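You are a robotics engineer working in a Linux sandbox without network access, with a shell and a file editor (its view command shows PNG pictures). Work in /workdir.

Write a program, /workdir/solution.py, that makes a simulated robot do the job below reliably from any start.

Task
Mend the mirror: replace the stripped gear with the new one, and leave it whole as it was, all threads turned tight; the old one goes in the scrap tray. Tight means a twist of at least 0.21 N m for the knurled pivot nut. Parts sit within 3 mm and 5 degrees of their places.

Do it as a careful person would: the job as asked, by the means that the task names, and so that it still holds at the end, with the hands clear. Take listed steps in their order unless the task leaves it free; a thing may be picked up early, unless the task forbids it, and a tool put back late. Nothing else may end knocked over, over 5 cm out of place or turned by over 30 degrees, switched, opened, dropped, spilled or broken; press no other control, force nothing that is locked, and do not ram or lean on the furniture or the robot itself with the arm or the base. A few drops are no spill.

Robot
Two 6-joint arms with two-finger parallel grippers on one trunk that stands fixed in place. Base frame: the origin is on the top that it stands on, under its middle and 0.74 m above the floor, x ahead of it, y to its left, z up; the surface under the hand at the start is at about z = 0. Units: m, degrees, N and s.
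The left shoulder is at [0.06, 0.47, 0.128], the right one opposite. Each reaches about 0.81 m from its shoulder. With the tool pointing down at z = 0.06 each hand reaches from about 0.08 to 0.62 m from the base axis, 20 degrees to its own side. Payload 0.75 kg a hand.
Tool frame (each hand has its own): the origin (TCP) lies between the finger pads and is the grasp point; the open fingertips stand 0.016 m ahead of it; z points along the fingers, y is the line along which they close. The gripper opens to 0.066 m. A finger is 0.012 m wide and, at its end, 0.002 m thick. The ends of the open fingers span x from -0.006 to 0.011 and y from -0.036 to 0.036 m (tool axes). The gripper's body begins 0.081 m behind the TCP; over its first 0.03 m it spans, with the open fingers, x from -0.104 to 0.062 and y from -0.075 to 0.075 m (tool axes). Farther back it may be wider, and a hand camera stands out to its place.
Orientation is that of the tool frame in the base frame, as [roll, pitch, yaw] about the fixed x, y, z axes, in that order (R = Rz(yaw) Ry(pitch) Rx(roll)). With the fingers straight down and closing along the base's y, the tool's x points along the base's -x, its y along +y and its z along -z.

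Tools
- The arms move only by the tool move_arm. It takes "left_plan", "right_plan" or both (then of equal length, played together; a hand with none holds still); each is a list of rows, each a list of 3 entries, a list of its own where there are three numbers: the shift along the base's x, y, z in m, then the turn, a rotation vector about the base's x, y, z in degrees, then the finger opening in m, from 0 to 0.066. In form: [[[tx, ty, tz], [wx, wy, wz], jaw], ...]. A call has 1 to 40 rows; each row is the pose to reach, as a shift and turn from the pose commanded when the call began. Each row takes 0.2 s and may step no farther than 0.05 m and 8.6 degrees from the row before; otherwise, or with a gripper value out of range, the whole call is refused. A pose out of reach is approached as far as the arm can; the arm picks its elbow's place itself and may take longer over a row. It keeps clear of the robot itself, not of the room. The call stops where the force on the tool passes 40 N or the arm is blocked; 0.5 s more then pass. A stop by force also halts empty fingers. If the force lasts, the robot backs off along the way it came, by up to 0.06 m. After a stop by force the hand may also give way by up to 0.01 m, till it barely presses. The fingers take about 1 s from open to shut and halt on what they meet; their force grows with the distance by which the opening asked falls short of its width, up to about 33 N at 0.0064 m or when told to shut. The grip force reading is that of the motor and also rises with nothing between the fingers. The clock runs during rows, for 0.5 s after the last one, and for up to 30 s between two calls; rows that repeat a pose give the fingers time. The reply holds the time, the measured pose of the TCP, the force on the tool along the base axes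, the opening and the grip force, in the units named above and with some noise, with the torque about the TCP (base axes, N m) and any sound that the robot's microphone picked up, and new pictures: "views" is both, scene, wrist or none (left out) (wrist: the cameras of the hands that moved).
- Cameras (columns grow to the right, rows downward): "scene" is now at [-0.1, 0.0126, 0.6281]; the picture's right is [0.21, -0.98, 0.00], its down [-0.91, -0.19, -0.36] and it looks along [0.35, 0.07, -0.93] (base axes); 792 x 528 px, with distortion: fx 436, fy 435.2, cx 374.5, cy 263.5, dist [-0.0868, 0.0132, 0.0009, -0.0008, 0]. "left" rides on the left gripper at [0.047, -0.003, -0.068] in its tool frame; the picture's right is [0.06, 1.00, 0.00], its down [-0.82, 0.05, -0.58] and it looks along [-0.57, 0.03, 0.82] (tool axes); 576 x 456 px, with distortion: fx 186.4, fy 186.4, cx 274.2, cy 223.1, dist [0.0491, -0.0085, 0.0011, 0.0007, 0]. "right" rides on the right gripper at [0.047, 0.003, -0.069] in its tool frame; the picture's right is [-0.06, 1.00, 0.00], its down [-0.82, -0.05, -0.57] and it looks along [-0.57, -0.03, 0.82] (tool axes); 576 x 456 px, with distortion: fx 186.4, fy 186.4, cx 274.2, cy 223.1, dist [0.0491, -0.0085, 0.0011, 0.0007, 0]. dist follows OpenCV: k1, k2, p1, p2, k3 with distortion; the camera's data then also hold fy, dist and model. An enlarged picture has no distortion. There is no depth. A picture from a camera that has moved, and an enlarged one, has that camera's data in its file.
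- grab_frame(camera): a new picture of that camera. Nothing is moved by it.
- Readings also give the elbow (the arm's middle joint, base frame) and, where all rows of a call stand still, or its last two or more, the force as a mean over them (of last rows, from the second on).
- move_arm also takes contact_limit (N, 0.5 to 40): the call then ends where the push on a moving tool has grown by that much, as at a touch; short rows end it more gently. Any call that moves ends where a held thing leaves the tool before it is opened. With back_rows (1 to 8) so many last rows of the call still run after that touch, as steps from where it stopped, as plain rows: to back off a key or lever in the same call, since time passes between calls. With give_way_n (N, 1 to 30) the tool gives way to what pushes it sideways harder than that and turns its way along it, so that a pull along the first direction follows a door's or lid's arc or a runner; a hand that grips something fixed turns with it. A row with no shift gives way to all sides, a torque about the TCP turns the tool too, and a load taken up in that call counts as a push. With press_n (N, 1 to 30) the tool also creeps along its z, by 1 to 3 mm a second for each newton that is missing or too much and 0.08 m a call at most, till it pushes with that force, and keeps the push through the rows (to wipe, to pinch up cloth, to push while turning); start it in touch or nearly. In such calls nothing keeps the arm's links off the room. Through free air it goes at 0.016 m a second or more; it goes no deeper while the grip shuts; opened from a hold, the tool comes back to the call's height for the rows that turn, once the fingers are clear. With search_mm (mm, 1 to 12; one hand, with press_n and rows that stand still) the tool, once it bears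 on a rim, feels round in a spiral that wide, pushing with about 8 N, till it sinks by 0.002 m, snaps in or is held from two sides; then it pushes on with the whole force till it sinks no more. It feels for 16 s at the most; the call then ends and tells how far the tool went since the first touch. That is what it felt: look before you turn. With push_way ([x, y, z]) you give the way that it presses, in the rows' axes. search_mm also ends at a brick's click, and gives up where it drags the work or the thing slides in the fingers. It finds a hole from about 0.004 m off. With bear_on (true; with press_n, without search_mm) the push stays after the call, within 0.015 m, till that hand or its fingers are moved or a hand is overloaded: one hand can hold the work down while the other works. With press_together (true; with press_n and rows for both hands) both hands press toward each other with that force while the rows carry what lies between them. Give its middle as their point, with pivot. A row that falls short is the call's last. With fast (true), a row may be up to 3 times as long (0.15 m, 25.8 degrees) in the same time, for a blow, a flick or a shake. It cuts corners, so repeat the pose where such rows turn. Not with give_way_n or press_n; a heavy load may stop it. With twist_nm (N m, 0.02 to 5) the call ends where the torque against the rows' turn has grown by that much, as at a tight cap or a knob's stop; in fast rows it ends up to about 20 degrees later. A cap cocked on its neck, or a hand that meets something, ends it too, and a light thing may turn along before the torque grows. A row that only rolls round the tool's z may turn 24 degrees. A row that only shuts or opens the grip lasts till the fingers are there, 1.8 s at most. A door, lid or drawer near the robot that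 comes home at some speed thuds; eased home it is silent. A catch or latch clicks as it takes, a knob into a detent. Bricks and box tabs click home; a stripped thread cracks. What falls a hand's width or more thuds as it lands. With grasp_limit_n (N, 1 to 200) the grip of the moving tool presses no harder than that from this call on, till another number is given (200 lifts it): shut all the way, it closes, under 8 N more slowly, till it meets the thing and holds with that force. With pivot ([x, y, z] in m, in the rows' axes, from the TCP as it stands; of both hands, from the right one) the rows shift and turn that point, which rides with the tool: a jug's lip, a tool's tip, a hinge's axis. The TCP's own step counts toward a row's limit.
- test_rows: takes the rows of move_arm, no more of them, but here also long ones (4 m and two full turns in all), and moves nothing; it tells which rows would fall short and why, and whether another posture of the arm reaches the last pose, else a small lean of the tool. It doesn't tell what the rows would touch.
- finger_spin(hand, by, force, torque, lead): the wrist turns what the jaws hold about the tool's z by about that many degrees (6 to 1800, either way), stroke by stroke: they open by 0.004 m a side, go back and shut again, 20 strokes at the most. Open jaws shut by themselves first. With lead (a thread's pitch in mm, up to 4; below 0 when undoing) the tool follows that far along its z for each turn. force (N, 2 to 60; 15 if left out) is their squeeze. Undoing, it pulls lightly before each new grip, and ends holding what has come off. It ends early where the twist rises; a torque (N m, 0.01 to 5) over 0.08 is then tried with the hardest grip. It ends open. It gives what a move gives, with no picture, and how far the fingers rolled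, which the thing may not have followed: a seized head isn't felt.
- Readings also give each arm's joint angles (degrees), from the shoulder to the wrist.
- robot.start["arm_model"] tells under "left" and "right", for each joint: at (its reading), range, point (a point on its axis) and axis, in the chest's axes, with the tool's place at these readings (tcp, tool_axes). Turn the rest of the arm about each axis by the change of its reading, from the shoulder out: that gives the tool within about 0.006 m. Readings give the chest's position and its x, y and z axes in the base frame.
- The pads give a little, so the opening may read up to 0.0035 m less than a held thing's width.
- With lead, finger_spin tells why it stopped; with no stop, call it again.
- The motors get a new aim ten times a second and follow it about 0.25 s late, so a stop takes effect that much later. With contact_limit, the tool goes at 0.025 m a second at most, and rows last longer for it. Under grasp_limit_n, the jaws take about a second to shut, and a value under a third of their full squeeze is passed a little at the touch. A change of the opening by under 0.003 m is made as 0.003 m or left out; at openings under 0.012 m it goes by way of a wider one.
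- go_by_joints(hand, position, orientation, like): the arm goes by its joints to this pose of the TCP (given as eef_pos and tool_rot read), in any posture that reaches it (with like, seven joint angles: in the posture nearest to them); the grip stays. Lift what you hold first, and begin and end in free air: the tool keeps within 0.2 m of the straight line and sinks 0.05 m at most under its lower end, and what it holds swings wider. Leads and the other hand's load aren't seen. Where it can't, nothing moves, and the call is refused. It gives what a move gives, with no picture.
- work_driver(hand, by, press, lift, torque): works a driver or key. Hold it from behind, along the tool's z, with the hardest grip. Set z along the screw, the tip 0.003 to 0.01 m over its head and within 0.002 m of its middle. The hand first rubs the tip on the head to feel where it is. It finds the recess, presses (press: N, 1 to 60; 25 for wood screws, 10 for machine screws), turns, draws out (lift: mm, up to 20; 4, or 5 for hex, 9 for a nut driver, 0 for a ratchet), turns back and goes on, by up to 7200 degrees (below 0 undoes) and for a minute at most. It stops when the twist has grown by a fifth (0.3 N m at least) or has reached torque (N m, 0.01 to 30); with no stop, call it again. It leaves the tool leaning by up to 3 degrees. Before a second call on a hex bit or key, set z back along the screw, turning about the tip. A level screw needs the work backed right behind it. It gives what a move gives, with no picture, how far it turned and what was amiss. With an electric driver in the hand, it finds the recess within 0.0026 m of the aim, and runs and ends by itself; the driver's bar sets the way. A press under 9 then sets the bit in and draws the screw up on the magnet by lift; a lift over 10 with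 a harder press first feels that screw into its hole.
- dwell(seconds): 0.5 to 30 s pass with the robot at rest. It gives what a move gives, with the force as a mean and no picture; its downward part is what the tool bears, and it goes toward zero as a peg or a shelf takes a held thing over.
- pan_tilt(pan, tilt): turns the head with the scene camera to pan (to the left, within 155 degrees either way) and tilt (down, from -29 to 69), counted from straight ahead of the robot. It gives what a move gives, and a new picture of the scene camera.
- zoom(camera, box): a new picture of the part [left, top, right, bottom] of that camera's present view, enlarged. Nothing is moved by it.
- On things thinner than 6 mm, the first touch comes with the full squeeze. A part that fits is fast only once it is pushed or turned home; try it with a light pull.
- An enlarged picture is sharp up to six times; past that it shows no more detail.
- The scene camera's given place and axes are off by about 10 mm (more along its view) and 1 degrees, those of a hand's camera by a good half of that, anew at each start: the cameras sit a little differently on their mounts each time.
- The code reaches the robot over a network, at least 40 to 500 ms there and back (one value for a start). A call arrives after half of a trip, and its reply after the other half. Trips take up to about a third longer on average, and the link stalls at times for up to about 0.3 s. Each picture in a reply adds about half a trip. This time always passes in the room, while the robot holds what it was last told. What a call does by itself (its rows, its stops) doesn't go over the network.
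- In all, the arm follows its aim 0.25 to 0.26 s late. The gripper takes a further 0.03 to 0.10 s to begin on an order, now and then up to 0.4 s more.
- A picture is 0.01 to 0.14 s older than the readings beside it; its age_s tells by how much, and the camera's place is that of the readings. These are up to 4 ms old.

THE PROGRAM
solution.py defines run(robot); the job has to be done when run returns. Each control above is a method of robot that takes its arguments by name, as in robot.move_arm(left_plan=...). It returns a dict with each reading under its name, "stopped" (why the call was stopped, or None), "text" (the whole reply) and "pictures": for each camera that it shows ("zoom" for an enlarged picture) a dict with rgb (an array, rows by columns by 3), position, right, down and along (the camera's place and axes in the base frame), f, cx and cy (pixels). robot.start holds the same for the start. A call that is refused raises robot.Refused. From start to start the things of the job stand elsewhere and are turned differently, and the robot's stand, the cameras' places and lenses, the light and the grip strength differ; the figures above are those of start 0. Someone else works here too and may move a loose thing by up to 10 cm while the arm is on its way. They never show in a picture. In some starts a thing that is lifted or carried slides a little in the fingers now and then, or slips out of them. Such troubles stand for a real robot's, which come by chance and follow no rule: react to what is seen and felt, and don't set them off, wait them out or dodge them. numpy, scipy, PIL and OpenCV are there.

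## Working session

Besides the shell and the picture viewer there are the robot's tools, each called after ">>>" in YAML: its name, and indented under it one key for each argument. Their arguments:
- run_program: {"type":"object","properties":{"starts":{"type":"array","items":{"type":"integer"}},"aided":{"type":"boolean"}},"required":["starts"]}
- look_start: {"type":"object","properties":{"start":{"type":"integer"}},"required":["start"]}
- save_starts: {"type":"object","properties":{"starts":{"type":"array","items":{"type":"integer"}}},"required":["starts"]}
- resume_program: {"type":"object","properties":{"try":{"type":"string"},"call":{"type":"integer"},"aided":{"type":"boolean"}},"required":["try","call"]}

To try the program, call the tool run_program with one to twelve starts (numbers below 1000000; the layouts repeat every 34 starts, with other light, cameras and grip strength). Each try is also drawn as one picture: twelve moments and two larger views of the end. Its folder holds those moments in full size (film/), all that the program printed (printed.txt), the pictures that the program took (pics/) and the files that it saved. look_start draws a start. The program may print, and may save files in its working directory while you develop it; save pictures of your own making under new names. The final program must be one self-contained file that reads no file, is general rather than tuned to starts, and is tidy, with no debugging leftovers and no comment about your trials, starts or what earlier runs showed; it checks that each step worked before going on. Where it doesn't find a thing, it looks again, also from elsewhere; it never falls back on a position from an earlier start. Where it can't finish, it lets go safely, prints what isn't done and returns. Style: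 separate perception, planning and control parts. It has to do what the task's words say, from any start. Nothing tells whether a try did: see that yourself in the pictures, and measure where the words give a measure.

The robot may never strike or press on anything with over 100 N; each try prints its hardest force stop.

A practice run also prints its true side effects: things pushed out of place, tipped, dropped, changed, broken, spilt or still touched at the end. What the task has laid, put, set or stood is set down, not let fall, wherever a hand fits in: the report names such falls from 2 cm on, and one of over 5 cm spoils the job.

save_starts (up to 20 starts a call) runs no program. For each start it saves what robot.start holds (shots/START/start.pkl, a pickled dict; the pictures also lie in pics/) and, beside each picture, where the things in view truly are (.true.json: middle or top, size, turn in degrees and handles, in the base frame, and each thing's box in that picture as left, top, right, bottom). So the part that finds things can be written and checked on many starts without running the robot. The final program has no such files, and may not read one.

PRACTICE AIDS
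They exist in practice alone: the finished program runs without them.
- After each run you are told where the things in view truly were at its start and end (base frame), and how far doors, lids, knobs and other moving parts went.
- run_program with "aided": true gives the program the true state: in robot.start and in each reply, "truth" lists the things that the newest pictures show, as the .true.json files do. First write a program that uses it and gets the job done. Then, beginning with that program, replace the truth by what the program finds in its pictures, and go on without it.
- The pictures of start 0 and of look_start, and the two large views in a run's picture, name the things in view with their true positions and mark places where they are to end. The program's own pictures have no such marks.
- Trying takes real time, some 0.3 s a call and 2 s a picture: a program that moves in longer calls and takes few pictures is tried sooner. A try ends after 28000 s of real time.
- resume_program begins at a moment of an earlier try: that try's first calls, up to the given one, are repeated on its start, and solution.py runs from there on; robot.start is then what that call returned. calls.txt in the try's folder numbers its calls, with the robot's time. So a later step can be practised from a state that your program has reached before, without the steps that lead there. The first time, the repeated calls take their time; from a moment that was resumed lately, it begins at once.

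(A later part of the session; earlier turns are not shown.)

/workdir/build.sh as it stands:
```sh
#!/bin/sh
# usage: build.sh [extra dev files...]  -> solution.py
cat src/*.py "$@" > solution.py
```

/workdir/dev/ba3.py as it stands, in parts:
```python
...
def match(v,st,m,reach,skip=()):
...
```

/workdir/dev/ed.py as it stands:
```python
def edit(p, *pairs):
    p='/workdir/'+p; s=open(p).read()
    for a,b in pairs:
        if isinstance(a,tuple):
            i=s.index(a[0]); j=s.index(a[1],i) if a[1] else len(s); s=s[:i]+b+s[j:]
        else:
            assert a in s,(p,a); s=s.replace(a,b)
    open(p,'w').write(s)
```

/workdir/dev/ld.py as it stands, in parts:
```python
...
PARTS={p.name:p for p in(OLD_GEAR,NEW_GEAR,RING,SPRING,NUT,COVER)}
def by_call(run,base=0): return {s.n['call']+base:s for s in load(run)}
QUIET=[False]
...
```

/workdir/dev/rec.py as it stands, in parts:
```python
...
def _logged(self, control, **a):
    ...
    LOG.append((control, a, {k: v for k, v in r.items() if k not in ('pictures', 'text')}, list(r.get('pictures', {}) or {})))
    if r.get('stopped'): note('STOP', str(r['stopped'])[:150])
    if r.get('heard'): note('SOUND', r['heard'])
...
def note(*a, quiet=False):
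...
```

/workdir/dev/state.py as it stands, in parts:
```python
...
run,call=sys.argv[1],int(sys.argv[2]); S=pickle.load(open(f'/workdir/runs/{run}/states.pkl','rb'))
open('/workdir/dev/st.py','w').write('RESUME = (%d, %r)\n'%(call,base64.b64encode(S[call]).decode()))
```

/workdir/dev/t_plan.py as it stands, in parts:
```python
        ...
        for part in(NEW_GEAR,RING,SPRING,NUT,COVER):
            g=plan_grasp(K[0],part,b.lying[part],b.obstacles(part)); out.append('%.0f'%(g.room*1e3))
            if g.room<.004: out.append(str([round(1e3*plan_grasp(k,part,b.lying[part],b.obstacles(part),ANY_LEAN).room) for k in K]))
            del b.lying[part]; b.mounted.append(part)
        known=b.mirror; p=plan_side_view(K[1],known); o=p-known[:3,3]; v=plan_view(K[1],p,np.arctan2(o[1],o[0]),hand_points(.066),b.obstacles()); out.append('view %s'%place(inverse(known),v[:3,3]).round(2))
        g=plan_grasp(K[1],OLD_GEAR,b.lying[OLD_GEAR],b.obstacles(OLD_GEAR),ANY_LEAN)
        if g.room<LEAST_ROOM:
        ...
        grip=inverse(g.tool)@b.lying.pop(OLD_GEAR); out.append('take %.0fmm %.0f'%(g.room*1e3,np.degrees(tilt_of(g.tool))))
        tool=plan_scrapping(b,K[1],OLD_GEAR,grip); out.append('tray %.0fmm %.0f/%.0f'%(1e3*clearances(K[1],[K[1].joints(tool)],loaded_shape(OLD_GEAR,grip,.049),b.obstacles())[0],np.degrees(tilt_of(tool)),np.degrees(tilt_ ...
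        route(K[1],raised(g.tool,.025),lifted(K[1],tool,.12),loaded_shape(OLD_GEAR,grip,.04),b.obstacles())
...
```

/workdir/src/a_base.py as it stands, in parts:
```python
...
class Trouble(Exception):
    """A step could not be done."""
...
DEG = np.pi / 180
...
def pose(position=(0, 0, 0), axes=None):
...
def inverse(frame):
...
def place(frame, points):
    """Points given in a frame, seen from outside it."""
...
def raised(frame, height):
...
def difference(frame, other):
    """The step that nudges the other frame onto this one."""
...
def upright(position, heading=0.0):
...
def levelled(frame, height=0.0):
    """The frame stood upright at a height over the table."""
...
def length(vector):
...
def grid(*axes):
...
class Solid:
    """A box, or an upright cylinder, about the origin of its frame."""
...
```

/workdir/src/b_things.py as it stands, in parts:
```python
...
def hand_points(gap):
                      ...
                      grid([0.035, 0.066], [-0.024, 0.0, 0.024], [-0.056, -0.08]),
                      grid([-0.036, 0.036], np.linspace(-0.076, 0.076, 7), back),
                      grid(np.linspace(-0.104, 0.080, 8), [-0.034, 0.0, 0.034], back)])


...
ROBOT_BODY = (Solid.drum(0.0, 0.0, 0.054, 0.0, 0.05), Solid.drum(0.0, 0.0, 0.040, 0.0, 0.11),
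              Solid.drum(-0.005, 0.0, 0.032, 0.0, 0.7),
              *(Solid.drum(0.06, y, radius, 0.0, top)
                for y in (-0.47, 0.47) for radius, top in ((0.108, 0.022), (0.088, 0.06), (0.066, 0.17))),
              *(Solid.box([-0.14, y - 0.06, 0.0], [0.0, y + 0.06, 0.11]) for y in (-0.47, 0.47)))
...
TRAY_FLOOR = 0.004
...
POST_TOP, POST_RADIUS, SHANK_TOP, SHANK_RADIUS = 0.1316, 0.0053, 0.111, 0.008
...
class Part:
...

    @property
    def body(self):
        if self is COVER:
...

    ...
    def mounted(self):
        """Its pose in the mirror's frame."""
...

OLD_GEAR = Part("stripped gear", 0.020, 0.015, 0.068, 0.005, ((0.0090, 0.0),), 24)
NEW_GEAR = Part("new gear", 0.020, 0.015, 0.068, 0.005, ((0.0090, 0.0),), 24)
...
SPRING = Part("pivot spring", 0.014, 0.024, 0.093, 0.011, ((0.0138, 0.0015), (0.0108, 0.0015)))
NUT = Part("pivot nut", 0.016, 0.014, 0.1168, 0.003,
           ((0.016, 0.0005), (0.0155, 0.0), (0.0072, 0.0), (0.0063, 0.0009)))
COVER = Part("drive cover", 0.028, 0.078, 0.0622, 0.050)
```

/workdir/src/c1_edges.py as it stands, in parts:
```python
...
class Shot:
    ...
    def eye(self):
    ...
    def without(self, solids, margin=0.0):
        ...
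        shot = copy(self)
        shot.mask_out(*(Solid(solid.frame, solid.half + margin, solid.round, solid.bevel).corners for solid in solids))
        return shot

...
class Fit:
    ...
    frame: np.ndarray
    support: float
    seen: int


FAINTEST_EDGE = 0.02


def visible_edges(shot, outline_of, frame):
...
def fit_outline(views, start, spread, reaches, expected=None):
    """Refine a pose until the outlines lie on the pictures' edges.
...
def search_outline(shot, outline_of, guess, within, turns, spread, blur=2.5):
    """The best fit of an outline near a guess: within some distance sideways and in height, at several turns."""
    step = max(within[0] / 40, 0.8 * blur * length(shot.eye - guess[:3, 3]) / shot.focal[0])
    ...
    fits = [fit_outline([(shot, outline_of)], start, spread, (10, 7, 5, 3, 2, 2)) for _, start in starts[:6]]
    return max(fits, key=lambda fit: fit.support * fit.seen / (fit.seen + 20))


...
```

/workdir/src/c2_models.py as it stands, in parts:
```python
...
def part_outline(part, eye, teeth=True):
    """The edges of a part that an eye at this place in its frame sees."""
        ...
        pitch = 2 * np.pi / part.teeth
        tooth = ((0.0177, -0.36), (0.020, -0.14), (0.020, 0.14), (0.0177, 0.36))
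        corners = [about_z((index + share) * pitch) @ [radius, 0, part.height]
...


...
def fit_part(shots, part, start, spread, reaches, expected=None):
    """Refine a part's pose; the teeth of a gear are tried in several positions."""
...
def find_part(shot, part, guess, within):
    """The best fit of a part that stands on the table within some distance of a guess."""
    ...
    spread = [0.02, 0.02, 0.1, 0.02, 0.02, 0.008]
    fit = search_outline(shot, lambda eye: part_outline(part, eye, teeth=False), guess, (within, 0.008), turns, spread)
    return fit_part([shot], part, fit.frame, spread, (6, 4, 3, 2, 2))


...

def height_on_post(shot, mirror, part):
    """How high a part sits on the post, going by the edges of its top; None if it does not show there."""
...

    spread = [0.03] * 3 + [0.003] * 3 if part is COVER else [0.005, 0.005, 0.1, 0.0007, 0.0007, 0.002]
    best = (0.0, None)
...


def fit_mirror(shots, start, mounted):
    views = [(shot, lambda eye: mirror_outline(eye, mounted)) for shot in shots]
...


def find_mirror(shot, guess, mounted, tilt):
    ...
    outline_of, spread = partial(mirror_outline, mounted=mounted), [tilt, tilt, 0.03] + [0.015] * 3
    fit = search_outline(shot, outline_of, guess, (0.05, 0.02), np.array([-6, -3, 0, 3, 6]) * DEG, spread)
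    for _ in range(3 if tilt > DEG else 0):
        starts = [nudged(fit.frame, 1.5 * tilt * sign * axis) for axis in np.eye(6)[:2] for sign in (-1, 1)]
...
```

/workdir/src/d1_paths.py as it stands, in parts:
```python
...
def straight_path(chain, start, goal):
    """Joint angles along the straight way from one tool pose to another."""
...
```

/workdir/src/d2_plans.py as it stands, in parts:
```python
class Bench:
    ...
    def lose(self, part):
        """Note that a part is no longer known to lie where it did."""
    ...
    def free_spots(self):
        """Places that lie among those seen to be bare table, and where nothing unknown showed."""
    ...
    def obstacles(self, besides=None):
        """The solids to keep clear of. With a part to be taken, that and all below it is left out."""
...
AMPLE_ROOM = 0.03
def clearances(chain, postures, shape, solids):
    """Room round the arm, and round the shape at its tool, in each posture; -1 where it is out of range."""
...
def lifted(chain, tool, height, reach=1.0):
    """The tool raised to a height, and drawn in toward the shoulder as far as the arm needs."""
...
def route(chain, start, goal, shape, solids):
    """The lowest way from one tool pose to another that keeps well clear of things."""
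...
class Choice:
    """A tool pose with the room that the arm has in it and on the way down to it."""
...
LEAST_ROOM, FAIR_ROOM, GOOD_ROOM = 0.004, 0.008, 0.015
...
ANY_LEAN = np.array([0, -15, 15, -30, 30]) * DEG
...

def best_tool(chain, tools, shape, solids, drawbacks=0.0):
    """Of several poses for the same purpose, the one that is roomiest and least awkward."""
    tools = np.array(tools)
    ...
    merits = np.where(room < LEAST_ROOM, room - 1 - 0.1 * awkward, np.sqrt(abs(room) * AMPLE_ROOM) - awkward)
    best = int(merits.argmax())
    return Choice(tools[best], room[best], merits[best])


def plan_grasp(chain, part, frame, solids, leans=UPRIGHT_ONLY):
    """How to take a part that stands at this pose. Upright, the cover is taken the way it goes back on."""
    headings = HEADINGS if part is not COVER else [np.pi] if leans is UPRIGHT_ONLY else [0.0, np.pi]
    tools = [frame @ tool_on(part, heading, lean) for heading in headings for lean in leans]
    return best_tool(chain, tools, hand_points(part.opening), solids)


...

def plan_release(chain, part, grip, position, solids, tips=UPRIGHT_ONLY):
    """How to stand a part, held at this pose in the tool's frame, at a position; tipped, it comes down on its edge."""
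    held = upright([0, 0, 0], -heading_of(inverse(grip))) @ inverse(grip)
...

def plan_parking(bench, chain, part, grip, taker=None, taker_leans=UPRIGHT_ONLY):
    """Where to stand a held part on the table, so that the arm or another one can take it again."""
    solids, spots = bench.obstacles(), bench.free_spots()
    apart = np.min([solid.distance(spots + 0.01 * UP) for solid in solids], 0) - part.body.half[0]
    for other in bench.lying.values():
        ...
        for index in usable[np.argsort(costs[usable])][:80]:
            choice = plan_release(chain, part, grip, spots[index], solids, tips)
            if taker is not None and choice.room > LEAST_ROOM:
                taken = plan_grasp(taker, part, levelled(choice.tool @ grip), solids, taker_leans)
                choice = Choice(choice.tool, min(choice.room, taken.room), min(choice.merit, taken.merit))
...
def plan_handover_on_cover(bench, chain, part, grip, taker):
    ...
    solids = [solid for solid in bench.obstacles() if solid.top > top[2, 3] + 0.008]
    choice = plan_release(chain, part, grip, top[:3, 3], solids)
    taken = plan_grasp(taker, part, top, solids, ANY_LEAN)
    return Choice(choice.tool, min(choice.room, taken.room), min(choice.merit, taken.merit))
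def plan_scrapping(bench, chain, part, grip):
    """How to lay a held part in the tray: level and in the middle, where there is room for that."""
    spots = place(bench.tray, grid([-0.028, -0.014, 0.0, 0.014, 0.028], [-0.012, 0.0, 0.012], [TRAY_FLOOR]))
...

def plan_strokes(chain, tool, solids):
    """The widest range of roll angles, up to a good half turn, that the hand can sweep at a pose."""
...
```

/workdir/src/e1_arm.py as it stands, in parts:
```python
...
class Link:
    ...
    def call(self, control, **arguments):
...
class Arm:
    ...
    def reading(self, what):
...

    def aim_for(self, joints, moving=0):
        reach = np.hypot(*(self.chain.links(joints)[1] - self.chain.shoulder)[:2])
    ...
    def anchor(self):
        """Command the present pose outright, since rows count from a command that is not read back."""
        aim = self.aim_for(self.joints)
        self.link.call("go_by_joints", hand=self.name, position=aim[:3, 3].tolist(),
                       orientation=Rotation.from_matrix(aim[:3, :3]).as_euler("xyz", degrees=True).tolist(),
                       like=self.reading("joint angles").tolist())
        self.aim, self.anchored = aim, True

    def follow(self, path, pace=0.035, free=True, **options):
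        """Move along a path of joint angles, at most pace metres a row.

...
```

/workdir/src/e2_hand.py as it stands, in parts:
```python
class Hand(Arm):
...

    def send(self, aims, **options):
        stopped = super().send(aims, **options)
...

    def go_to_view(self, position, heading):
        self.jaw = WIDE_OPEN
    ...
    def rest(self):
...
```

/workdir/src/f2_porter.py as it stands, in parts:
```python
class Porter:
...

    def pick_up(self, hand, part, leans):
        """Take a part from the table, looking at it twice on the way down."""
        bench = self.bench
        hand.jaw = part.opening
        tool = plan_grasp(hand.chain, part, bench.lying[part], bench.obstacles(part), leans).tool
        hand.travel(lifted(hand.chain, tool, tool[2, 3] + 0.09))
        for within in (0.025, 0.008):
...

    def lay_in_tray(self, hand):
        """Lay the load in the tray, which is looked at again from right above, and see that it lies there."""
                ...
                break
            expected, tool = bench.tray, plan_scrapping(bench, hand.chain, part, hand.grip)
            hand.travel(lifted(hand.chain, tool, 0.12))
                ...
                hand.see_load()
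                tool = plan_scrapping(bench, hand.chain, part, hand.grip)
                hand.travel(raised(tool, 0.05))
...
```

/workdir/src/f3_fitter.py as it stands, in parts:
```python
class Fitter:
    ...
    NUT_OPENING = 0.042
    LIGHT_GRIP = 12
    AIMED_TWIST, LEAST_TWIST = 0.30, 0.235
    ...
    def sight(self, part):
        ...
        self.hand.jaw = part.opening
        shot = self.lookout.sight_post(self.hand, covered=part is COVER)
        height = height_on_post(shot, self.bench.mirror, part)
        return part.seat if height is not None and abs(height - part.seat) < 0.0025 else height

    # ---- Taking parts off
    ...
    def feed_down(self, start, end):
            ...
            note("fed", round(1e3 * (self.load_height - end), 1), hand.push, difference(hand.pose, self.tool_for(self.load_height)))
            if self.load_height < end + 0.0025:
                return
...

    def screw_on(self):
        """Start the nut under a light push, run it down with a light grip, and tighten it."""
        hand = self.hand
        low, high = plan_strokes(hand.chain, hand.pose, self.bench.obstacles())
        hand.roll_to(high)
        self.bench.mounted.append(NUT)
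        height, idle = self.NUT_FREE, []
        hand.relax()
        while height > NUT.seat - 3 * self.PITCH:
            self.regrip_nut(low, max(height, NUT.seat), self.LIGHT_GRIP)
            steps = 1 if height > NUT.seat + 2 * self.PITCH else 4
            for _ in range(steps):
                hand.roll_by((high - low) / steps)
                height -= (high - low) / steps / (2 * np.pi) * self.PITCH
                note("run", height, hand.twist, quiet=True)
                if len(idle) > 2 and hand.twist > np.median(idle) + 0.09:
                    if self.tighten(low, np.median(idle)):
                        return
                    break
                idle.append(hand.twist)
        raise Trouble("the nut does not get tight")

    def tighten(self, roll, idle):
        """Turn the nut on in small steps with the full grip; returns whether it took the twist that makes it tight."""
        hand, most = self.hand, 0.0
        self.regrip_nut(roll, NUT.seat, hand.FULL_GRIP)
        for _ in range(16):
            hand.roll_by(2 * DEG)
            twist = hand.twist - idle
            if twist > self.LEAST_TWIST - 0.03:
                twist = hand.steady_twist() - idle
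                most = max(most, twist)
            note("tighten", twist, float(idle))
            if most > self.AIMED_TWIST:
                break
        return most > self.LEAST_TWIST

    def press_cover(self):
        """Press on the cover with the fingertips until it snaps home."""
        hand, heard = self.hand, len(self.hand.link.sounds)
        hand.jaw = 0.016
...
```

View /tmp/m.png

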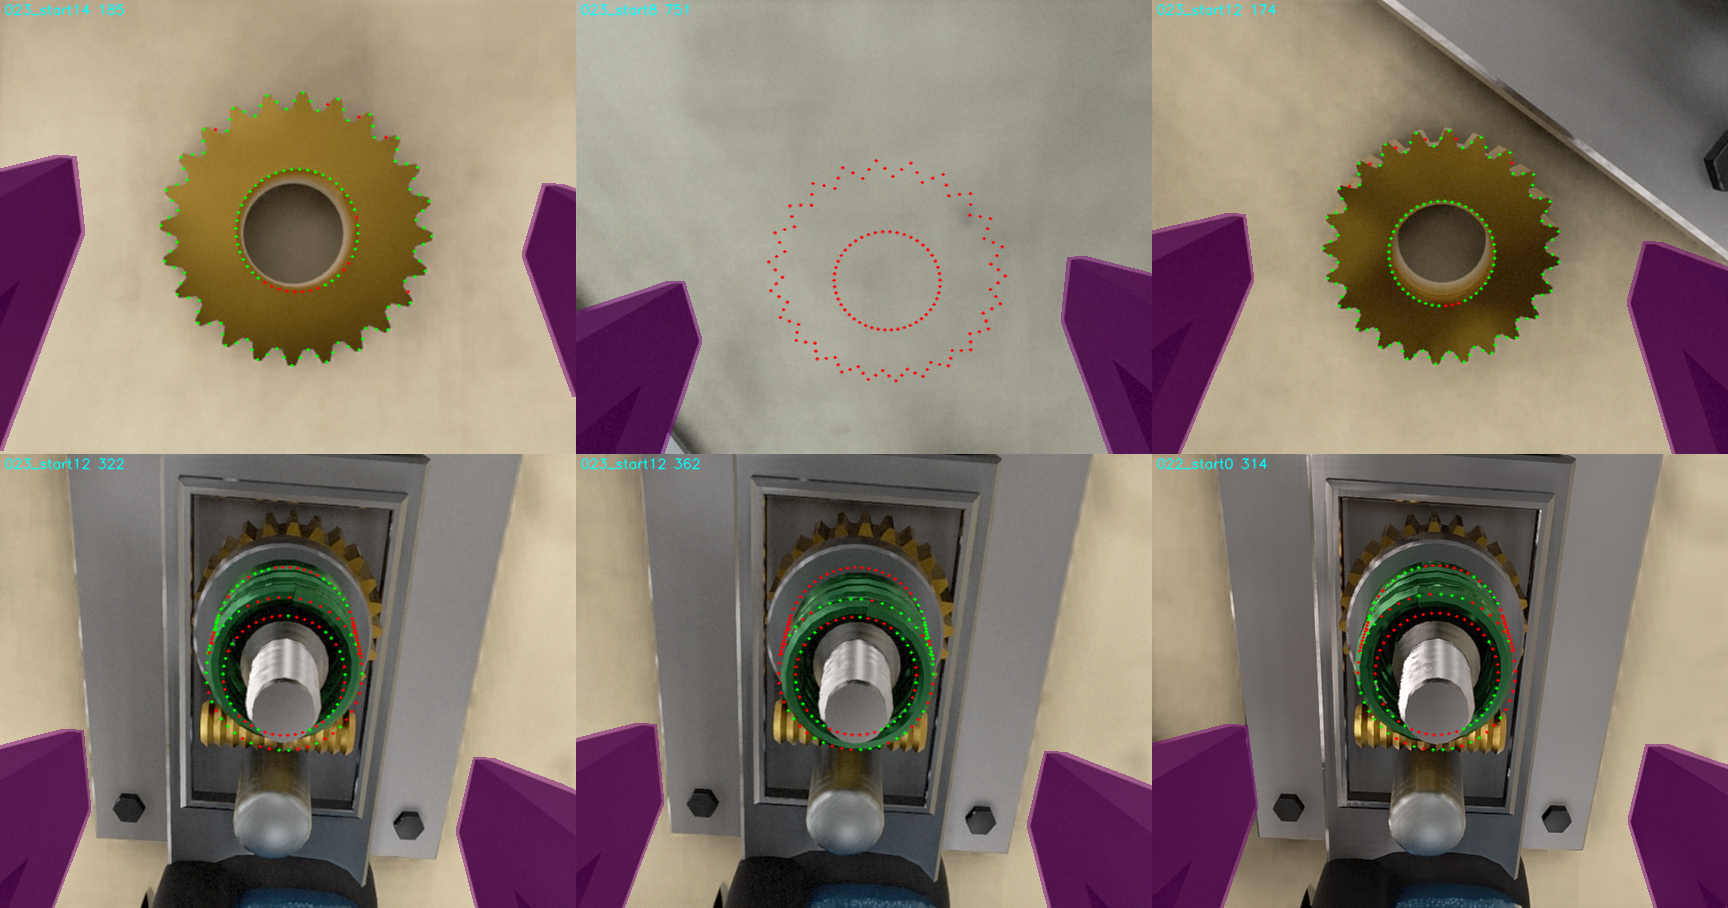

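```bash
cd /workdir; cat > /tmp/e.py <<'EOF'
import sys; sys.path.insert(0,'/workdir/dev')
from ed import edit
edit('src/a_base.py',
 ('''    @property
    def top(self):''','''    def grown(self, margin):
        return Solid(self.frame, self.half + margin, self.round, self.bevel)

    @property
    def top(self):'''))
edit('src/b_things.py',
 ('''                      grid([-0.036, 0.036], np.linspace(-0.076, 0.076, 7), back),
                      grid(np.linspace(-0.104, 0.080, 8), [-0.034, 0.0, 0.034], back)])''',
  '''                      grid([-0.036, 0.0, 0.036], np.linspace(-0.076, 0.076, 7), back),
                      grid(np.linspace(-0.104, 0.068, 8), [-0.034, 0.0, 0.034], back)])'''),
 ("((0.0090, 0.0),), 24)","((0.0091, 0.0),), 24)"))
edit('src/c1_edges.py',
 ("(Solid(solid.frame, solid.half + margin, solid.round, solid.bevel).corners for","(solid.grown(margin).corners for"),
 ('''    support: float
    seen: int
''','''    support: float
    seen: int

    @property
    def merit(self):
        return self.support * self.seen / (self.seen + 20)
'''),
 ('''    """The best fit of an outline near a guess: within''','''    """Fits of an outline near a guess, best first: within'''),
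 ("    return max(fits, key=lambda fit: fit.support * fit.seen / (fit.seen + 20))","    return sorted(fits, key=lambda fit: -fit.merit)"))
edit('src/c2_models.py',
 ("((0.0177, -0.36), (0.020, -0.14), (0.020, 0.14), (0.0177, 0.36))","((0.0179, -0.36), (0.0202, -0.14), (0.0202, 0.14), (0.0179, 0.36))"),
 ('''    fit = search_outline(shot, lambda eye: part_outline(part, eye, teeth=False), guess, (within, 0.008), turns, spread)
    return fit_part([shot], part, fit.frame, spread, (6, 4, 3, 2, 2))
''','''    rough = search_outline(shot, partial(part_outline, part, teeth=False), guess, (within, 0.008), turns, spread)
    fits = [fit_part([shot], part, start, spread, (10, 7, 5, 3, 2, 2)) for start in (guess, *(fit.frame for fit in rough))]
    return max(fits, key=lambda fit: fit.merit)
'''),
 ("np.array([-6, -3, 0, 3, 6]) * DEG, spread)\n","np.array([-6, -3, 0, 3, 6]) * DEG, spread)[0]\n"),
 (("    spread = [0.03] * 3 + [0.003] * 3 if","def fit_mirror"),'''    play = 0.002 if part is SPRING else 0.0007
    spread = [0.03] * 3 + [0.003] * 3 if part is COVER else [0.005, 0.005, 0.1, play, play, 0.002]
    matches = [(0.0, None)]
    for height in np.arange(part.seat, POST_TOP + 0.001, 0.003):
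        for phase in part.phases:
            start = mirror @ raised(part.mounted, height - part.seat) @ upright([0, 0, 0], phase)
            fit = fit_outline([(shot, partial(top_outline, height=height))], start, spread, (12, 8, 5, 3, 2, 2))
            found = inverse(mirror) @ fit.frame
            if length((found - part.mounted)[:2, 3]) < 0.004:
                favour = 1.2 if abs(found[2, 3] - part.seat) < SEATED_WITHIN else 1.0
                matches.append((favour * fit.support * min(1.0, fit.seen / 40), found[2, 3]))
    share, height = max(matches, key=lambda match: match[0])
    note("on post", part.name, share, height and round(1e3 * (height - part.seat), 1))
    if share < 0.56:
        return None
    return part.seat if abs(height - part.seat) < SEATED_WITHIN else height


'''),
 ("def height_on_post(","SEATED_WITHIN = 0.003\n\n\ndef height_on_post("))
edit('src/d2_plans.py',
 ('''def best_tool(chain, tools, shape, solids, drawbacks=0.0):
    """Of several poses for the same purpose, the one that is roomiest and least awkward."""''',
  '''def ranked(choices):
    return sorted(choices, key=lambda choice: -choice.merit)


def rank_tools(chain, tools, shape, solids, drawbacks=0.0):
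    """Several poses for the same purpose, the roomiest and least awkward first."""'''),
 ('''    best = int(merits.argmax())
    return Choice(tools[best], room[best], merits[best])
''','''    return ranked(map(Choice, tools, room, merits))
'''),
 ("def plan_grasp(","def plan_grasps("),('"""How to take a part that stands','"""Ways to take a part that stands'),
 ("def plan_release(","def plan_releases("),('"""How to stand a part, held at','"""Ways to stand a part, held at'),
 ("return best_tool(","return rank_tools("),
 ("choice = plan_release(chain, part, grip, spots[index], solids, tips)","choice = plan_releases(chain, part, grip, spots[index], solids, tips)[0]"),
 ("taken = plan_grasp(taker, part, levelled(choice.tool @ grip), solids, taker_leans)","taken = plan_grasps(taker, part, levelled(choice.tool @ grip), solids, taker_leans)[0]"),
 ("choice = plan_release(chain, part, grip, top[:3, 3], solids)","choice = plan_releases(chain, part, grip, top[:3, 3], solids)[0]"),
 ("taken = plan_grasp(taker, part, top, solids, ANY_LEAN)","taken = plan_grasps(taker, part, top, solids, ANY_LEAN)[0]"),
 ("    solids, spots = bench.obstacles(), bench.free_spots()\n","    solids = [solid.grown(0.012) if solid in ROBOT_BODY else solid for solid in bench.obstacles()]\n    spots = bench.free_spots()\n"),
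 (('    """How to lay a held part in the tray',"def plan_strokes"),'''    """Ways to lay a held part in the tray: level and in the middle, where there is room for that."""
    spots = place(bench.tray, grid(np.linspace(-0.033, 0.033, 7), np.linspace(-0.018, 0.018, 5), [TRAY_FLOOR]))
    solids = bench.obstacles()
    return ranked(choice for spot in spots for choice in plan_releases(chain, part, grip, spot, solids, ANY_LEAN))


'''))
edit('src/e1_arm.py',
 (("    def send(self, aims","    def aim_for("),'''    def plan_for(self, aims):
        """The rows that lead through aims given as read poses."""
        steps = [difference(aim, self.aim) for aim in aims]
        return {f"{self.name}_plan": [[step[3:].tolist(), (step[:3] / DEG).tolist(), self.jaw] for step in steps]}

    def send(self, aims, **options):
        """Play aims given as read poses; returns why the robot stopped, if it did."""
        for first in range(0, len(aims), self.MOST_ROWS):
            batch = aims[first:first + self.MOST_ROWS]
            reply = self.link.call("move_arm", **self.plan_for(batch), **options)
            stopped = reply["stopped"] or reply.get(f"{self.name} hand out of reach, approached as far as the arm can")
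            self.aim = self.read_pose if stopped else batch[-1]
            if stopped:
                self.anchored = False
                return stopped
        return None

    def can_follow(self, path):
        """Ask the robot whether it would follow a path of joint angles to its end."""
        aims = [self.aim_for(path[index]) for index in np.linspace(0, len(path) - 1, self.MOST_ROWS).astype(int)]
        return f"{self.name} hand would fall short" not in self.link.call("test_rows", **self.plan_for(aims))

'''),
 (("        aim = self.aim_for(self.joints)\n        self.link.call(\"go_by","    def follow("),'''        aim = self.aim_for(self.joints)
        angles = Rotation.from_matrix(aim[:3, :3]).as_euler("xyz", degrees=True)
        with suppress(Trouble):
            self.link.call("go_by_joints", hand=self.name, position=aim[:3, 3].tolist(),
                           orientation=angles.tolist(), like=self.reading("joint angles").tolist())
            self.aim, self.anchored = aim, True

'''))
edit('src/e2_hand.py',
 ('''    def go_to_view(self''','''    def first_in_reach(self, choices, least_room):
        """The first of these tool poses that has room, and that the robot will go to beside its own body."""
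        for choice in [choice for choice in choices if choice.room > least_room][:15]:
            above = lifted(self.chain, choice.tool, choice.tool[2, 3] + 0.09)
            descent = straight_path(self.chain, above, raised(choice.tool, -0.004))
            with suppress(Trouble):
                way = route(self.chain, self.pose, above, self.shape, self.bench.obstacles())
                if clearances(self.chain, descent, self.shape, ROBOT_BODY).min() >= AMPLE_ROOM:
                    return choice.tool
                self.partner.rest()
                if self.can_follow(np.vstack([way, descent])):
                    return choice.tool
        return None

    def go_to_view(self'''))
edit('src/f2_porter.py',
 (("    def pick_up(self","        hand.travel(lifted(hand.chain, tool, tool[2, 3] + 0.09))"),'''    def choose_grasp(self, part, *ways):
        """The first of these ways, each a hand and its leans, that gives a good grasp of a part, and the tool's pose."""
        bench = self.bench
        for least_room in (FAIR_ROOM, LEAST_ROOM, 0.001):
            for way in ways:
                hand, leans = way
                hand.jaw = part.opening
                grasps = plan_grasps(hand.chain, part, bench.lying[part], bench.obstacles(part), leans)
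                tool = hand.first_in_reach(grasps, least_room)
                if tool is not None:
                    return way, tool
        bench.lose(part)
        raise Trouble(f"no hand can get at the {part.name}")

    def pick_up(self, hand, part, tool):
        """Take a part from where it stands, looking at it twice on the way down to a pose of the tool."""
        bench = self.bench
        self.lookout.calibrate(hand, at_post=False)
        hand.jaw = part.opening
'''),
 (("        bench = self.bench\n\n        def grasp(","    def lay_in_tray("),'''        direct, carrier = (hand, leans), hand.partner
        if carrier.load is not part:
            way, tool = self.choose_grasp(part, direct, (hand, ANY_LEAN), (hand.partner, ANY_LEAN))
            carrier = way[0]
            self.pick_up(carrier, part, tool)
            if way is direct:
                return
        self.park(carrier, hand, leans)
        self.pick_up(hand, part, self.choose_grasp(part, direct)[1])

    def tool_over_tray(self, hand):
        tool = hand.first_in_reach(plan_scrapping(self.bench, hand.chain, hand.load, hand.grip), 0.001)
        if tool is None:
            raise Trouble("there is no room for the hand over the tray")
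        return tool

'''),
 ("expected, tool = bench.tray, plan_scrapping(bench, hand.chain, part, hand.grip)","expected, tool = bench.tray, self.tool_over_tray(hand)"),
 ("tool = plan_scrapping(bench, hand.chain, part, hand.grip)","tool = self.tool_over_tray(hand)"))
edit('src/f3_fitter.py',
 ("LIGHT_GRIP = 12","LIGHT_GRIP = 18"),
 ('''        shot = self.lookout.sight_post(self.hand, covered=part is COVER)
        height = height_on_post(shot, self.bench.mirror, part)
        return part.seat if height is not None and abs(height - part.seat) < 0.0025 else height
''','''        shot = self.lookout.sight_post(self.hand, covered=part is COVER)
        return height_on_post(shot, self.bench.mirror, part)
'''),
 ("if self.load_height < end + 0.0025:","if self.load_height < end + 0.0035:"),
 (("    def screw_on(self):","    def press_cover("),'''    def screw_on(self):
        """Start the nut under a light push, run it down with a light grip, and tighten it.

        On the seated nut the light grip slips: the twist rises, or the hand strays from the post.
        """
        hand = self.hand
        low, high = plan_strokes(hand.chain, hand.pose, self.bench.obstacles())
        hand.roll_to(high)
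        self.bench.mounted.append(NUT)
        height, idle = self.NUT_FREE, [0.04] * 3
        hand.relax()
        while height > NUT.seat - 3 * self.PITCH:
            self.regrip_nut(low, max(height, NUT.seat), self.LIGHT_GRIP)
            centred = hand.pose
            steps = 1 if height > NUT.seat + 2 * self.PITCH else int(np.ceil((high - low) / (44 * DEG)))
            for _ in range(steps):
                hand.roll_by((high - low) / steps)
                height -= (high - low) / steps / (2 * np.pi) * self.PITCH
                note("run", height, hand.twist, length((hand.pose - centred)[:2, 3]))
                if hand.twist > np.median(idle) + 0.09 or length((hand.pose - centred)[:2, 3]) > 0.003:
                    if self.tighten(low, max(height, NUT.seat), np.median(idle)):
                        return
                    break
                idle.append(hand.twist)
        raise Trouble("the nut does not get tight")

    def tighten(self, roll, height, idle):
        """Turn the nut on in small steps with the full grip; returns whether it took the twist that makes it tight."""
        hand, peak, held = self.hand, 0.0, 0.0
        self.regrip_nut(roll, height, hand.FULL_GRIP)
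        for step in range(16):
            hand.roll_by(2 * DEG)
            peak = max(peak, hand.twist - idle)
            if hand.twist - idle > self.LEAST_TWIST:
                held = max(held, hand.steady_twist() - idle)
            note("tighten", hand.twist - idle, held, float(idle))
            if held > self.AIMED_TWIST or (step > 2 and peak < 0.1):
                break
        return held > self.LEAST_TWIST

'''))
edit('dev/t_plan.py',("g=plan_grasp(K[0],part,b.lying[part],b.obstacles(part))","g=plan_grasps(K[0],part,b.lying[part],b.obstacles(part))[0]"),
 ("plan_grasp(k,part,b.lying[part],b.obstacles(part),ANY_LEAN)","plan_grasps(k,part,b.lying[part],b.obstacles(part),ANY_LEAN)[0]"),
 ("plan_grasp(K[1],OLD_GEAR,b.lying[OLD_GEAR],b.obstacles(OLD_GEAR),ANY_LEAN)","plan_grasps(K[1],OLD_GEAR,b.lying[OLD_GEAR],b.obstacles(OLD_GEAR),ANY_LEAN)[0]"),
 ("tool=plan_scrapping(b,K[1],OLD_GEAR,grip);","tool=plan_scrapping(b,K[1],OLD_GEAR,grip)[0].tool;"))
edit('dev/rec.py',("    if r.get('stopped'): note(","    for k in r:\n        if 'out of reach' in k or 'fall short' in k: note('SHORT', control, str(r[k])[:110])\n    if r.get('stopped'): note("))
EOF
python3 /tmp/e.py; cd dev; grep -E "\] run " ../runs/023_start{8,12,14}/notes.txt | awk '{printf "%s:%s ", $3,$4} END{print ""}'; cat > t8.py <<'EOF'
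from ld import *
import re
# replay 'on post' and 'find' perception on recorded runs
for run in sys.argv[1:]:
    S=by_call(run); print('\n'+run)
    for line in open(f'../runs/{run}/notes.txt'):
        m=re.match(r'\[(\d+)\] on post (\w+ \w+) (.*)',line)
        if m and int(m[1]) in S:
            s=S[int(m[1])]; p=PARTS[m[2]]; QUIET[0]=True
            M=fit_mirror([S[int(m[1])-1],s] if p is not COVER else [s],s.n['mirror'],[PARTS[n] for n in s.n['mounted']]).frame; QUIET[0]=False
            height_on_post(s,M,p); print('   was',m[3])
        m=re.match(r'\[(\d+)\] find (\w+ \w+) (\S+) .*deg (.*)',line)
        if m and m[2] in PARTS and m[2].endswith('gear'):
            s=S[int(m[1])]; p=PARTS[m[2]]; g=s.n['lying'][m[2]]; t=time.time(); f=find_part(s,p,g,.025 if s.eye[2]-g[2,3]>.14 else .008); print('   find',m[2],'%.2f'%f.support,(1e3*(f.frame-g)[:3,3]).round(1),'was',m[3],m[4],'%.1fs'%(time.time()-t))
EOF
(python3 t8.py 023_start12 022_start0 > /tmp/p1 2>&1 & python3 t8.py 023_start14 023_start8 > /tmp/p2 2>&1; wait); cat /tmp/p1 /tmp/p2
```

```text
0.1259:0.0100 0.1249:0.0600 0.1238:0.0100 0.1227:0.0100 0.1217:0.0700 0.1206:0.0400 0.1195:0.0500 0.1192:0.0200 0.1190:0.0400 0.1187:0.0800 0.1184:0.0300 0.1182:0.0000 0.1179:0.0800 0.1176:0.0800 0.1174:0.0100 0.1171:0.0100 0.1168:0.1000 0.1166:0.1200 0.1259:0.0300 0.1249:0.0700 0.1238:0.0100 0.1227:0.0300 0.1217:0.0200 0.1206:0.0200 0.1195:0.0700 0.1192:0.0200 0.1190:0.0200 0.1187:0.0400 0.1184:0.0300 0.1182:-0.0100 0.1179:0.0100 0.1176:0.0600 0.1174:0.0200 0.1171:0.0300 0.1168:0.0900 0.1166:0.1200 0.1259:0.0600 0.1249:0.0600 0.1238:0.0800 0.1227:0.0200 0.1217:0.0200 0.1206:0.0500 0.1195:0.0000 0.1192:0.0300 0.1190:0.0300 0.1187:0.0300 0.1184:0.0400 0.1182:0.0300 0.1179:0.0400 0.1176:0.0700 0.1174:0.0000 0.1171:0.0300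 0.1168:0.0200 0.1166:0.0300 0.1163:0.2200 0.1259:0.0300 0.1249:-0.0200 0.1238:0.0400 0.1227:0.0200 0.1217:0.0700 0.1206:-0.0100 0.1195:0.0300 0.1192:0.0700 0.1190:0.0700 0.1187:0.0200 0.1184:0.0500 0.1182:0.0600 0.1179:0.1300 0.1176:0.0400 0.1174:0.0900 0.1171:0.0600 0.1168:0.1500 0.1259:0.0100 0.1249:0.0200 0.1238:0.0800 0.1227:0.0300 0.1217:0.0100 0.1206:-0.0100 0.1195:0.0400 0.1192:0.0000 0.1190:0.0600 0.1187:0.0100 0.1184:-0.0300 0.1182:0.0700 0.1179:0.1100 0.1176:0.0500 0.1174:0.0800 0.1171:0.0700 0.1168:0.1800 

023_start12
   on post drive cover 1.0812 -0.1000   was 0.9010 -0.1000
   on post pivot nut 0.9615 1.2000   was 0.8526 1.2000
   on post pivot spring 0.9363 -0.5000   was 0.8571 -0.7000
   on post thrust ring 1.0569 0.8000   was 0.8981 0.6000
   on post stripped gear 0.9239 0.5000   was 0.7768 2.1000
   find new gear 0.83 [ 4.5 -3.8 -0.6] was 0.81/144 [ 4.7 -3.7  1.3] mm 0.7s
   find new gear 0.97 [ 0.4 -0.4 -0.4] was 0.53/144 [-1.  -1.2 -7.4] mm 0.3s
   find new gear 0.96 [-0.6 -2.1  2.5] was 0.96/144 [-0.8 -1.5  4.4] mm 0.6s
   find new gear 0.99 [ 1.6  0.1 -1.3] was 0.97/144 [ 1.3  0.5 -0.2] mm 0.4s
   on post new gear 1.1894 0.4000   was 0.9912 2.0000
   on post thrust ring 1.0075 2.0000   was 0.8396 2.1000
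   on post pivot spring 0.5408 5.6000   was 0.5204 5.7000
   on post pivot spring 0.5612 5.0000   was 0.4796 5.4000
   on post pivot spring 0.8967 0.8000   was 0.7253 0.4000
   on post pivot nut 1.0538 1.2000   was 0.8462 1.2000
   on post drive cover 1.0875 0.2000   was 0.9062 0.2000
   on post drive cover 1.0625 -0.2000   was 0.8854 -0.2000
   find stripped gear 0.80 [0.7 4.4 2.6] was 0.79/144 [0.8 3.9 4.2] mm 0.6s
   find stripped gear 0.80 [ 0.5  1.3 -1.1] was 0.81/144 [ 0.6  0.7 -0. ] mm 0.4s

022_start0
   on post drive cover 1.0355 -0.1000   was 0.8629 -0.1000
   on post pivot nut 1.0154 1.0000   was 0.8654 1.0000
   on post pivot spring 0.7957 -0.3000   was 0.8478 -0.6000
   on post thrust ring 0.9509 0.8000   was 0.7925 0.8000
   on post stripped gear 0.9345 0.1000   was 0.7768 1.7000
   find new gear 0.93 [7.4 0.1 0.8] was 0.93/144 [7.  0.5 2.6] mm 0.5s
   find new gear 0.96 [ 0.7 -1.2 -1.2] was 0.95/144 [ 0.3 -0.9 -0.3] mm 0.3s
   on post new gear 1.1786 -0.2000   was 0.9821 1.4000
   on post thrust ring 1.0642 1.5000   was 0.8679 0.9000
   on post pivot spring 0.6652 0.8000   was 0.4783 0.7000
   on post pivot nut 1.0675 0.3000   was 0.8831 0.3000
   on post drive cover 1.0355 0.1000   was 0.8548 0.1000
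   on post drive cover 1.0355 -0.1000   was 0.8629 -0.1000
   find stripped gear 0.77 [-3.1  0.1  0.3] was 0.76/144 [-3.  -0.4  2. ] mm 0.6s
   find stripped gear 0.80 [ 0.8  4.3 -1.9] was 0.79/144 [ 0.8  3.7 -0.8] mm 0.4s

023_start14
   on post drive cover 0.9750 -0.2000   was 0.8125 -0.2000
   on post pivot nut 1.0077 1.3000   was 0.8590 1.5000
   on post pivot spring 0.9419 -0.9000   was 0.7957 -0.9000
   on post thrust ring 0.9730 1.0000   was 0.8108 1.0000
   on post stripped gear 0.9158 0.9000   was 0.7826 3.0000
   find new gear 0.90 [-1.9  2.3 -2.4] was 0.90/144 [-1.9  2.2 -0.5] mm 0.6s
   find new gear 0.90 [-0.8 -0.  -1.1] was 0.41/144 [-1.1  0.4 -7.3] mm 0.3s
   find new gear 0.89 [-1.1  1.5 -2.4] was 0.88/144 [-1.1  1.4 -0.5] mm 0.5s
   find new gear 0.94 [-0.8 -0.  -1.1] was 0.42/144 [ -0.9   0.8 -13.7] mm 0.4s
   find new gear 0.89 [-1.1  1.5 -2.6] was 0.88/144 [-1.1  1.5 -0.7] mm 0.5s
   find new gear 0.92 [-0.7 -0.2 -0.9] was 0.41/144 [ -0.9   0.5 -13.3] mm 0.4s
   find new gear 0.90 [-1.4  1.5 -2.3] was 0.90/144 [-1.4  1.4 -0.5] mm 0.5s
   find new gear 0.91 [-0.6 -0.1 -1. ] was 0.40/144 [ -0.7   0.8 -13.3] mm 0.4s
   find new gear 0.89 [-1.4  1.4 -2.3] was 0.88/144 [-1.4  1.4 -0.5] mm 0.5s
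   find new gear 0.92 [-0.8 -0.5 -1. ] was 0.87/144 [-0.7 -0.5  0.1] mm 0.4s
   find new gear 0.97 [4.9 2.  2.3] was 0.96/144 [4.7 1.1 4.6] mm 0.7s
   find new gear 0.93 [ 0.1  1.2 -1. ] was 0.92/144 [0.  0.6 0.3] mm 0.4s
   on post new gear 1.1789 0.6000   was 0.9825 2.4000
   on post thrust ring 1.0569 1.0000   was 0.8807 1.0000
   on post pivot spring 0.6857 1.7000   was 0.5385 1.6000
   on post pivot nut 1.0000 1.2000   was 0.8205 1.2000
   on post drive cover 0.9687 -0.1000   was 0.8073 -0.1000
   find stripped gear 0.70 [-5.  -0.9 -0.9] was 0.71/144 [-4.8 -0.5  0.5] mm 0.6s
   find stripped gear 0.61 [-0.3 -0.1 -1.5] was 0.61/144 [-0.2  0.5 -0.6] mm 0.4s

023_start8
   on post drive cover 1.0355 -0.2000   was 0.8629 -0.2000
   on post pivot nut 1.0615 0.6000   was 0.8654 0.7000
   on post pivot spring 1.0452 -0.4000   was 0.9032 -0.8000
   on post thrust ring 0.9778 2.1000   was 0.7870 2.3000
   on post stripped gear 0.9107 0.3000   was 0.7568 1.9000
   find new gear 0.96 [-1.5  0.5  1.3] was 0.95/144 [-1.4  0.8  2.9] mm 0.6s
   find new gear 0.99 [-0.8 -1.2 -1.8] was 0.99/144 [-0.7 -0.9 -0.8] mm 0.4s
   find new gear 0.99 [-1.9 -2.1  1.6] was 0.99/144 [-1.9 -1.8  3.2] mm 0.5s
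   find new gear 1.00 [-0.7 -1.6 -1.4] was 1.00/144 [-0.7 -1.2 -0.4] mm 0.4s
   on post new gear 1.1894 -0.2000   was 0.9911 1.5000
   on post thrust ring 0.9962 0.5000   was 0.8302 0.5000
   on post pivot spring 0.7484 0.7000   was 0.5978 1.4000
   on post pivot nut 0.9818 0.7000   was 0.8182 0.7000
   on post pivot nut 1.0519 0.6000   was 0.8701 0.6000
   on post pivot nut 1.0519 0.7000   was 0.8831 0.7000
   on post drive cover 0.9581 0.2000   was 0.7903 0.2000
   on post drive cover 0.9968 -0.1000   was 0.8306 -0.1000
   find stripped gear 0.78 [-0.1  1.4  0.4] was 0.78/144 [-0.1  1.9  2.2] mm 0.6s
   find stripped gear 0.80 [-0.1 -1.7 -1.7] was 0.80/144 [-0.1 -1.3 -0.7] mm 0.4s
   find stripped gear 0.74 [-7.  -5.5  0.9] was 0.75/144 [-7.  -5.9  2.6] mm 0.5s
   find stripped gear 0.01 [ 4.4  2.2 -8. ] was 0.00/144 [ 4.7  2.5 -8. ] mm 0.4s
   find stripped gear 0.77 [-2.8  0.1  1. ] was 0.77/144 [-2.7 -0.4  2.8] mm 0.6s
   find stripped gear 0.78 [-0.8 -0.2 -1.5] was 0.78/144 [-0.7 -0.6 -0.4] mm 0.4s
```

```bash
cd /workdir; cat > /tmp/e.py <<'EOF'
import sys; sys.path.insert(0,'/workdir/dev')
from ed import edit
edit('src/c2_models.py',("favour = 1.2 if","favour = 1.4 if"),("if share < 0.56:","if share < 0.64:"))
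EOF
python3 /tmp/e.py; cd dev; (python3 t_plan.py 0 1 2 5 6 > /tmp/p1 2>&1 &  python3 t_plan.py 12 13 15 18 > /tmp/p2 2>&1; wait); cat /tmp/p1 /tmp/p2; cd ..; ./build.sh dev/rec.py; python3 -c "import solution"
```

```text
0 post [0.14 0.1 ] [-100.  120.] hand-over 29mm 0 17 22 27 22 30 view [0.16 0.13 0.28] take 29mm 0 tray 7mm 0/0 10s
1 post [0.14 0.1 ] [-100.  120.] hand-over 30mm 0 30 22 30 20 30 view [0.16 0.13 0.28] take 30mm 0 tray 7mm 15/15 8s
2 post [0.14 0.  ] [-160.   60.] hand-over 10mm 0 24 30 30 30 30 view [0.06 0.13 0.28] cover 29mm take 30mm 0 tray 18mm 0/0 25s
5 post [ 0.16 -0.15] [-130.   90.] hand-over 30mm 0 12 30 25 29 30 view [ 0.22 -0.13  0.28] take 30mm 0 tray 6mm 15/15 8s
6 post [ 0.16 -0.1 ] [-130.   90.] hand-over 30mm 0 10 22 30 20 30 view [ 0.18 -0.13  0.28] take 30mm 0 tray 8mm 15/15 6s
12 post [0.14 0.2 ] [-90. 130.] hand-over 30mm 0 -2 [5, -25] 30 28 24 30 view [0.26 0.13 0.28] take 30mm 0 tray 23mm 0/0 22s
13 post [0.14 0.1 ] [-100.  120.] hand-over 25mm 0 10 30 30 22 30 view [0.16 0.13 0.28] take 25mm 0 tray 5mm 0/0 14s
15 post [0.14 0.  ] [-160.   60.] hand-over 25mm 0 24 30 30 30 30 view [0.06 0.13 0.28] take 21mm 0 tray 5mm 15/15 11s
18 post [0.14 0.1 ] [-100.  120.] hand-over 8mm 0 18 30 30 20 30 view [0.16 0.13 0.28] cover 28mm take 28mm 15 tray 8mm 0/15 22s
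```

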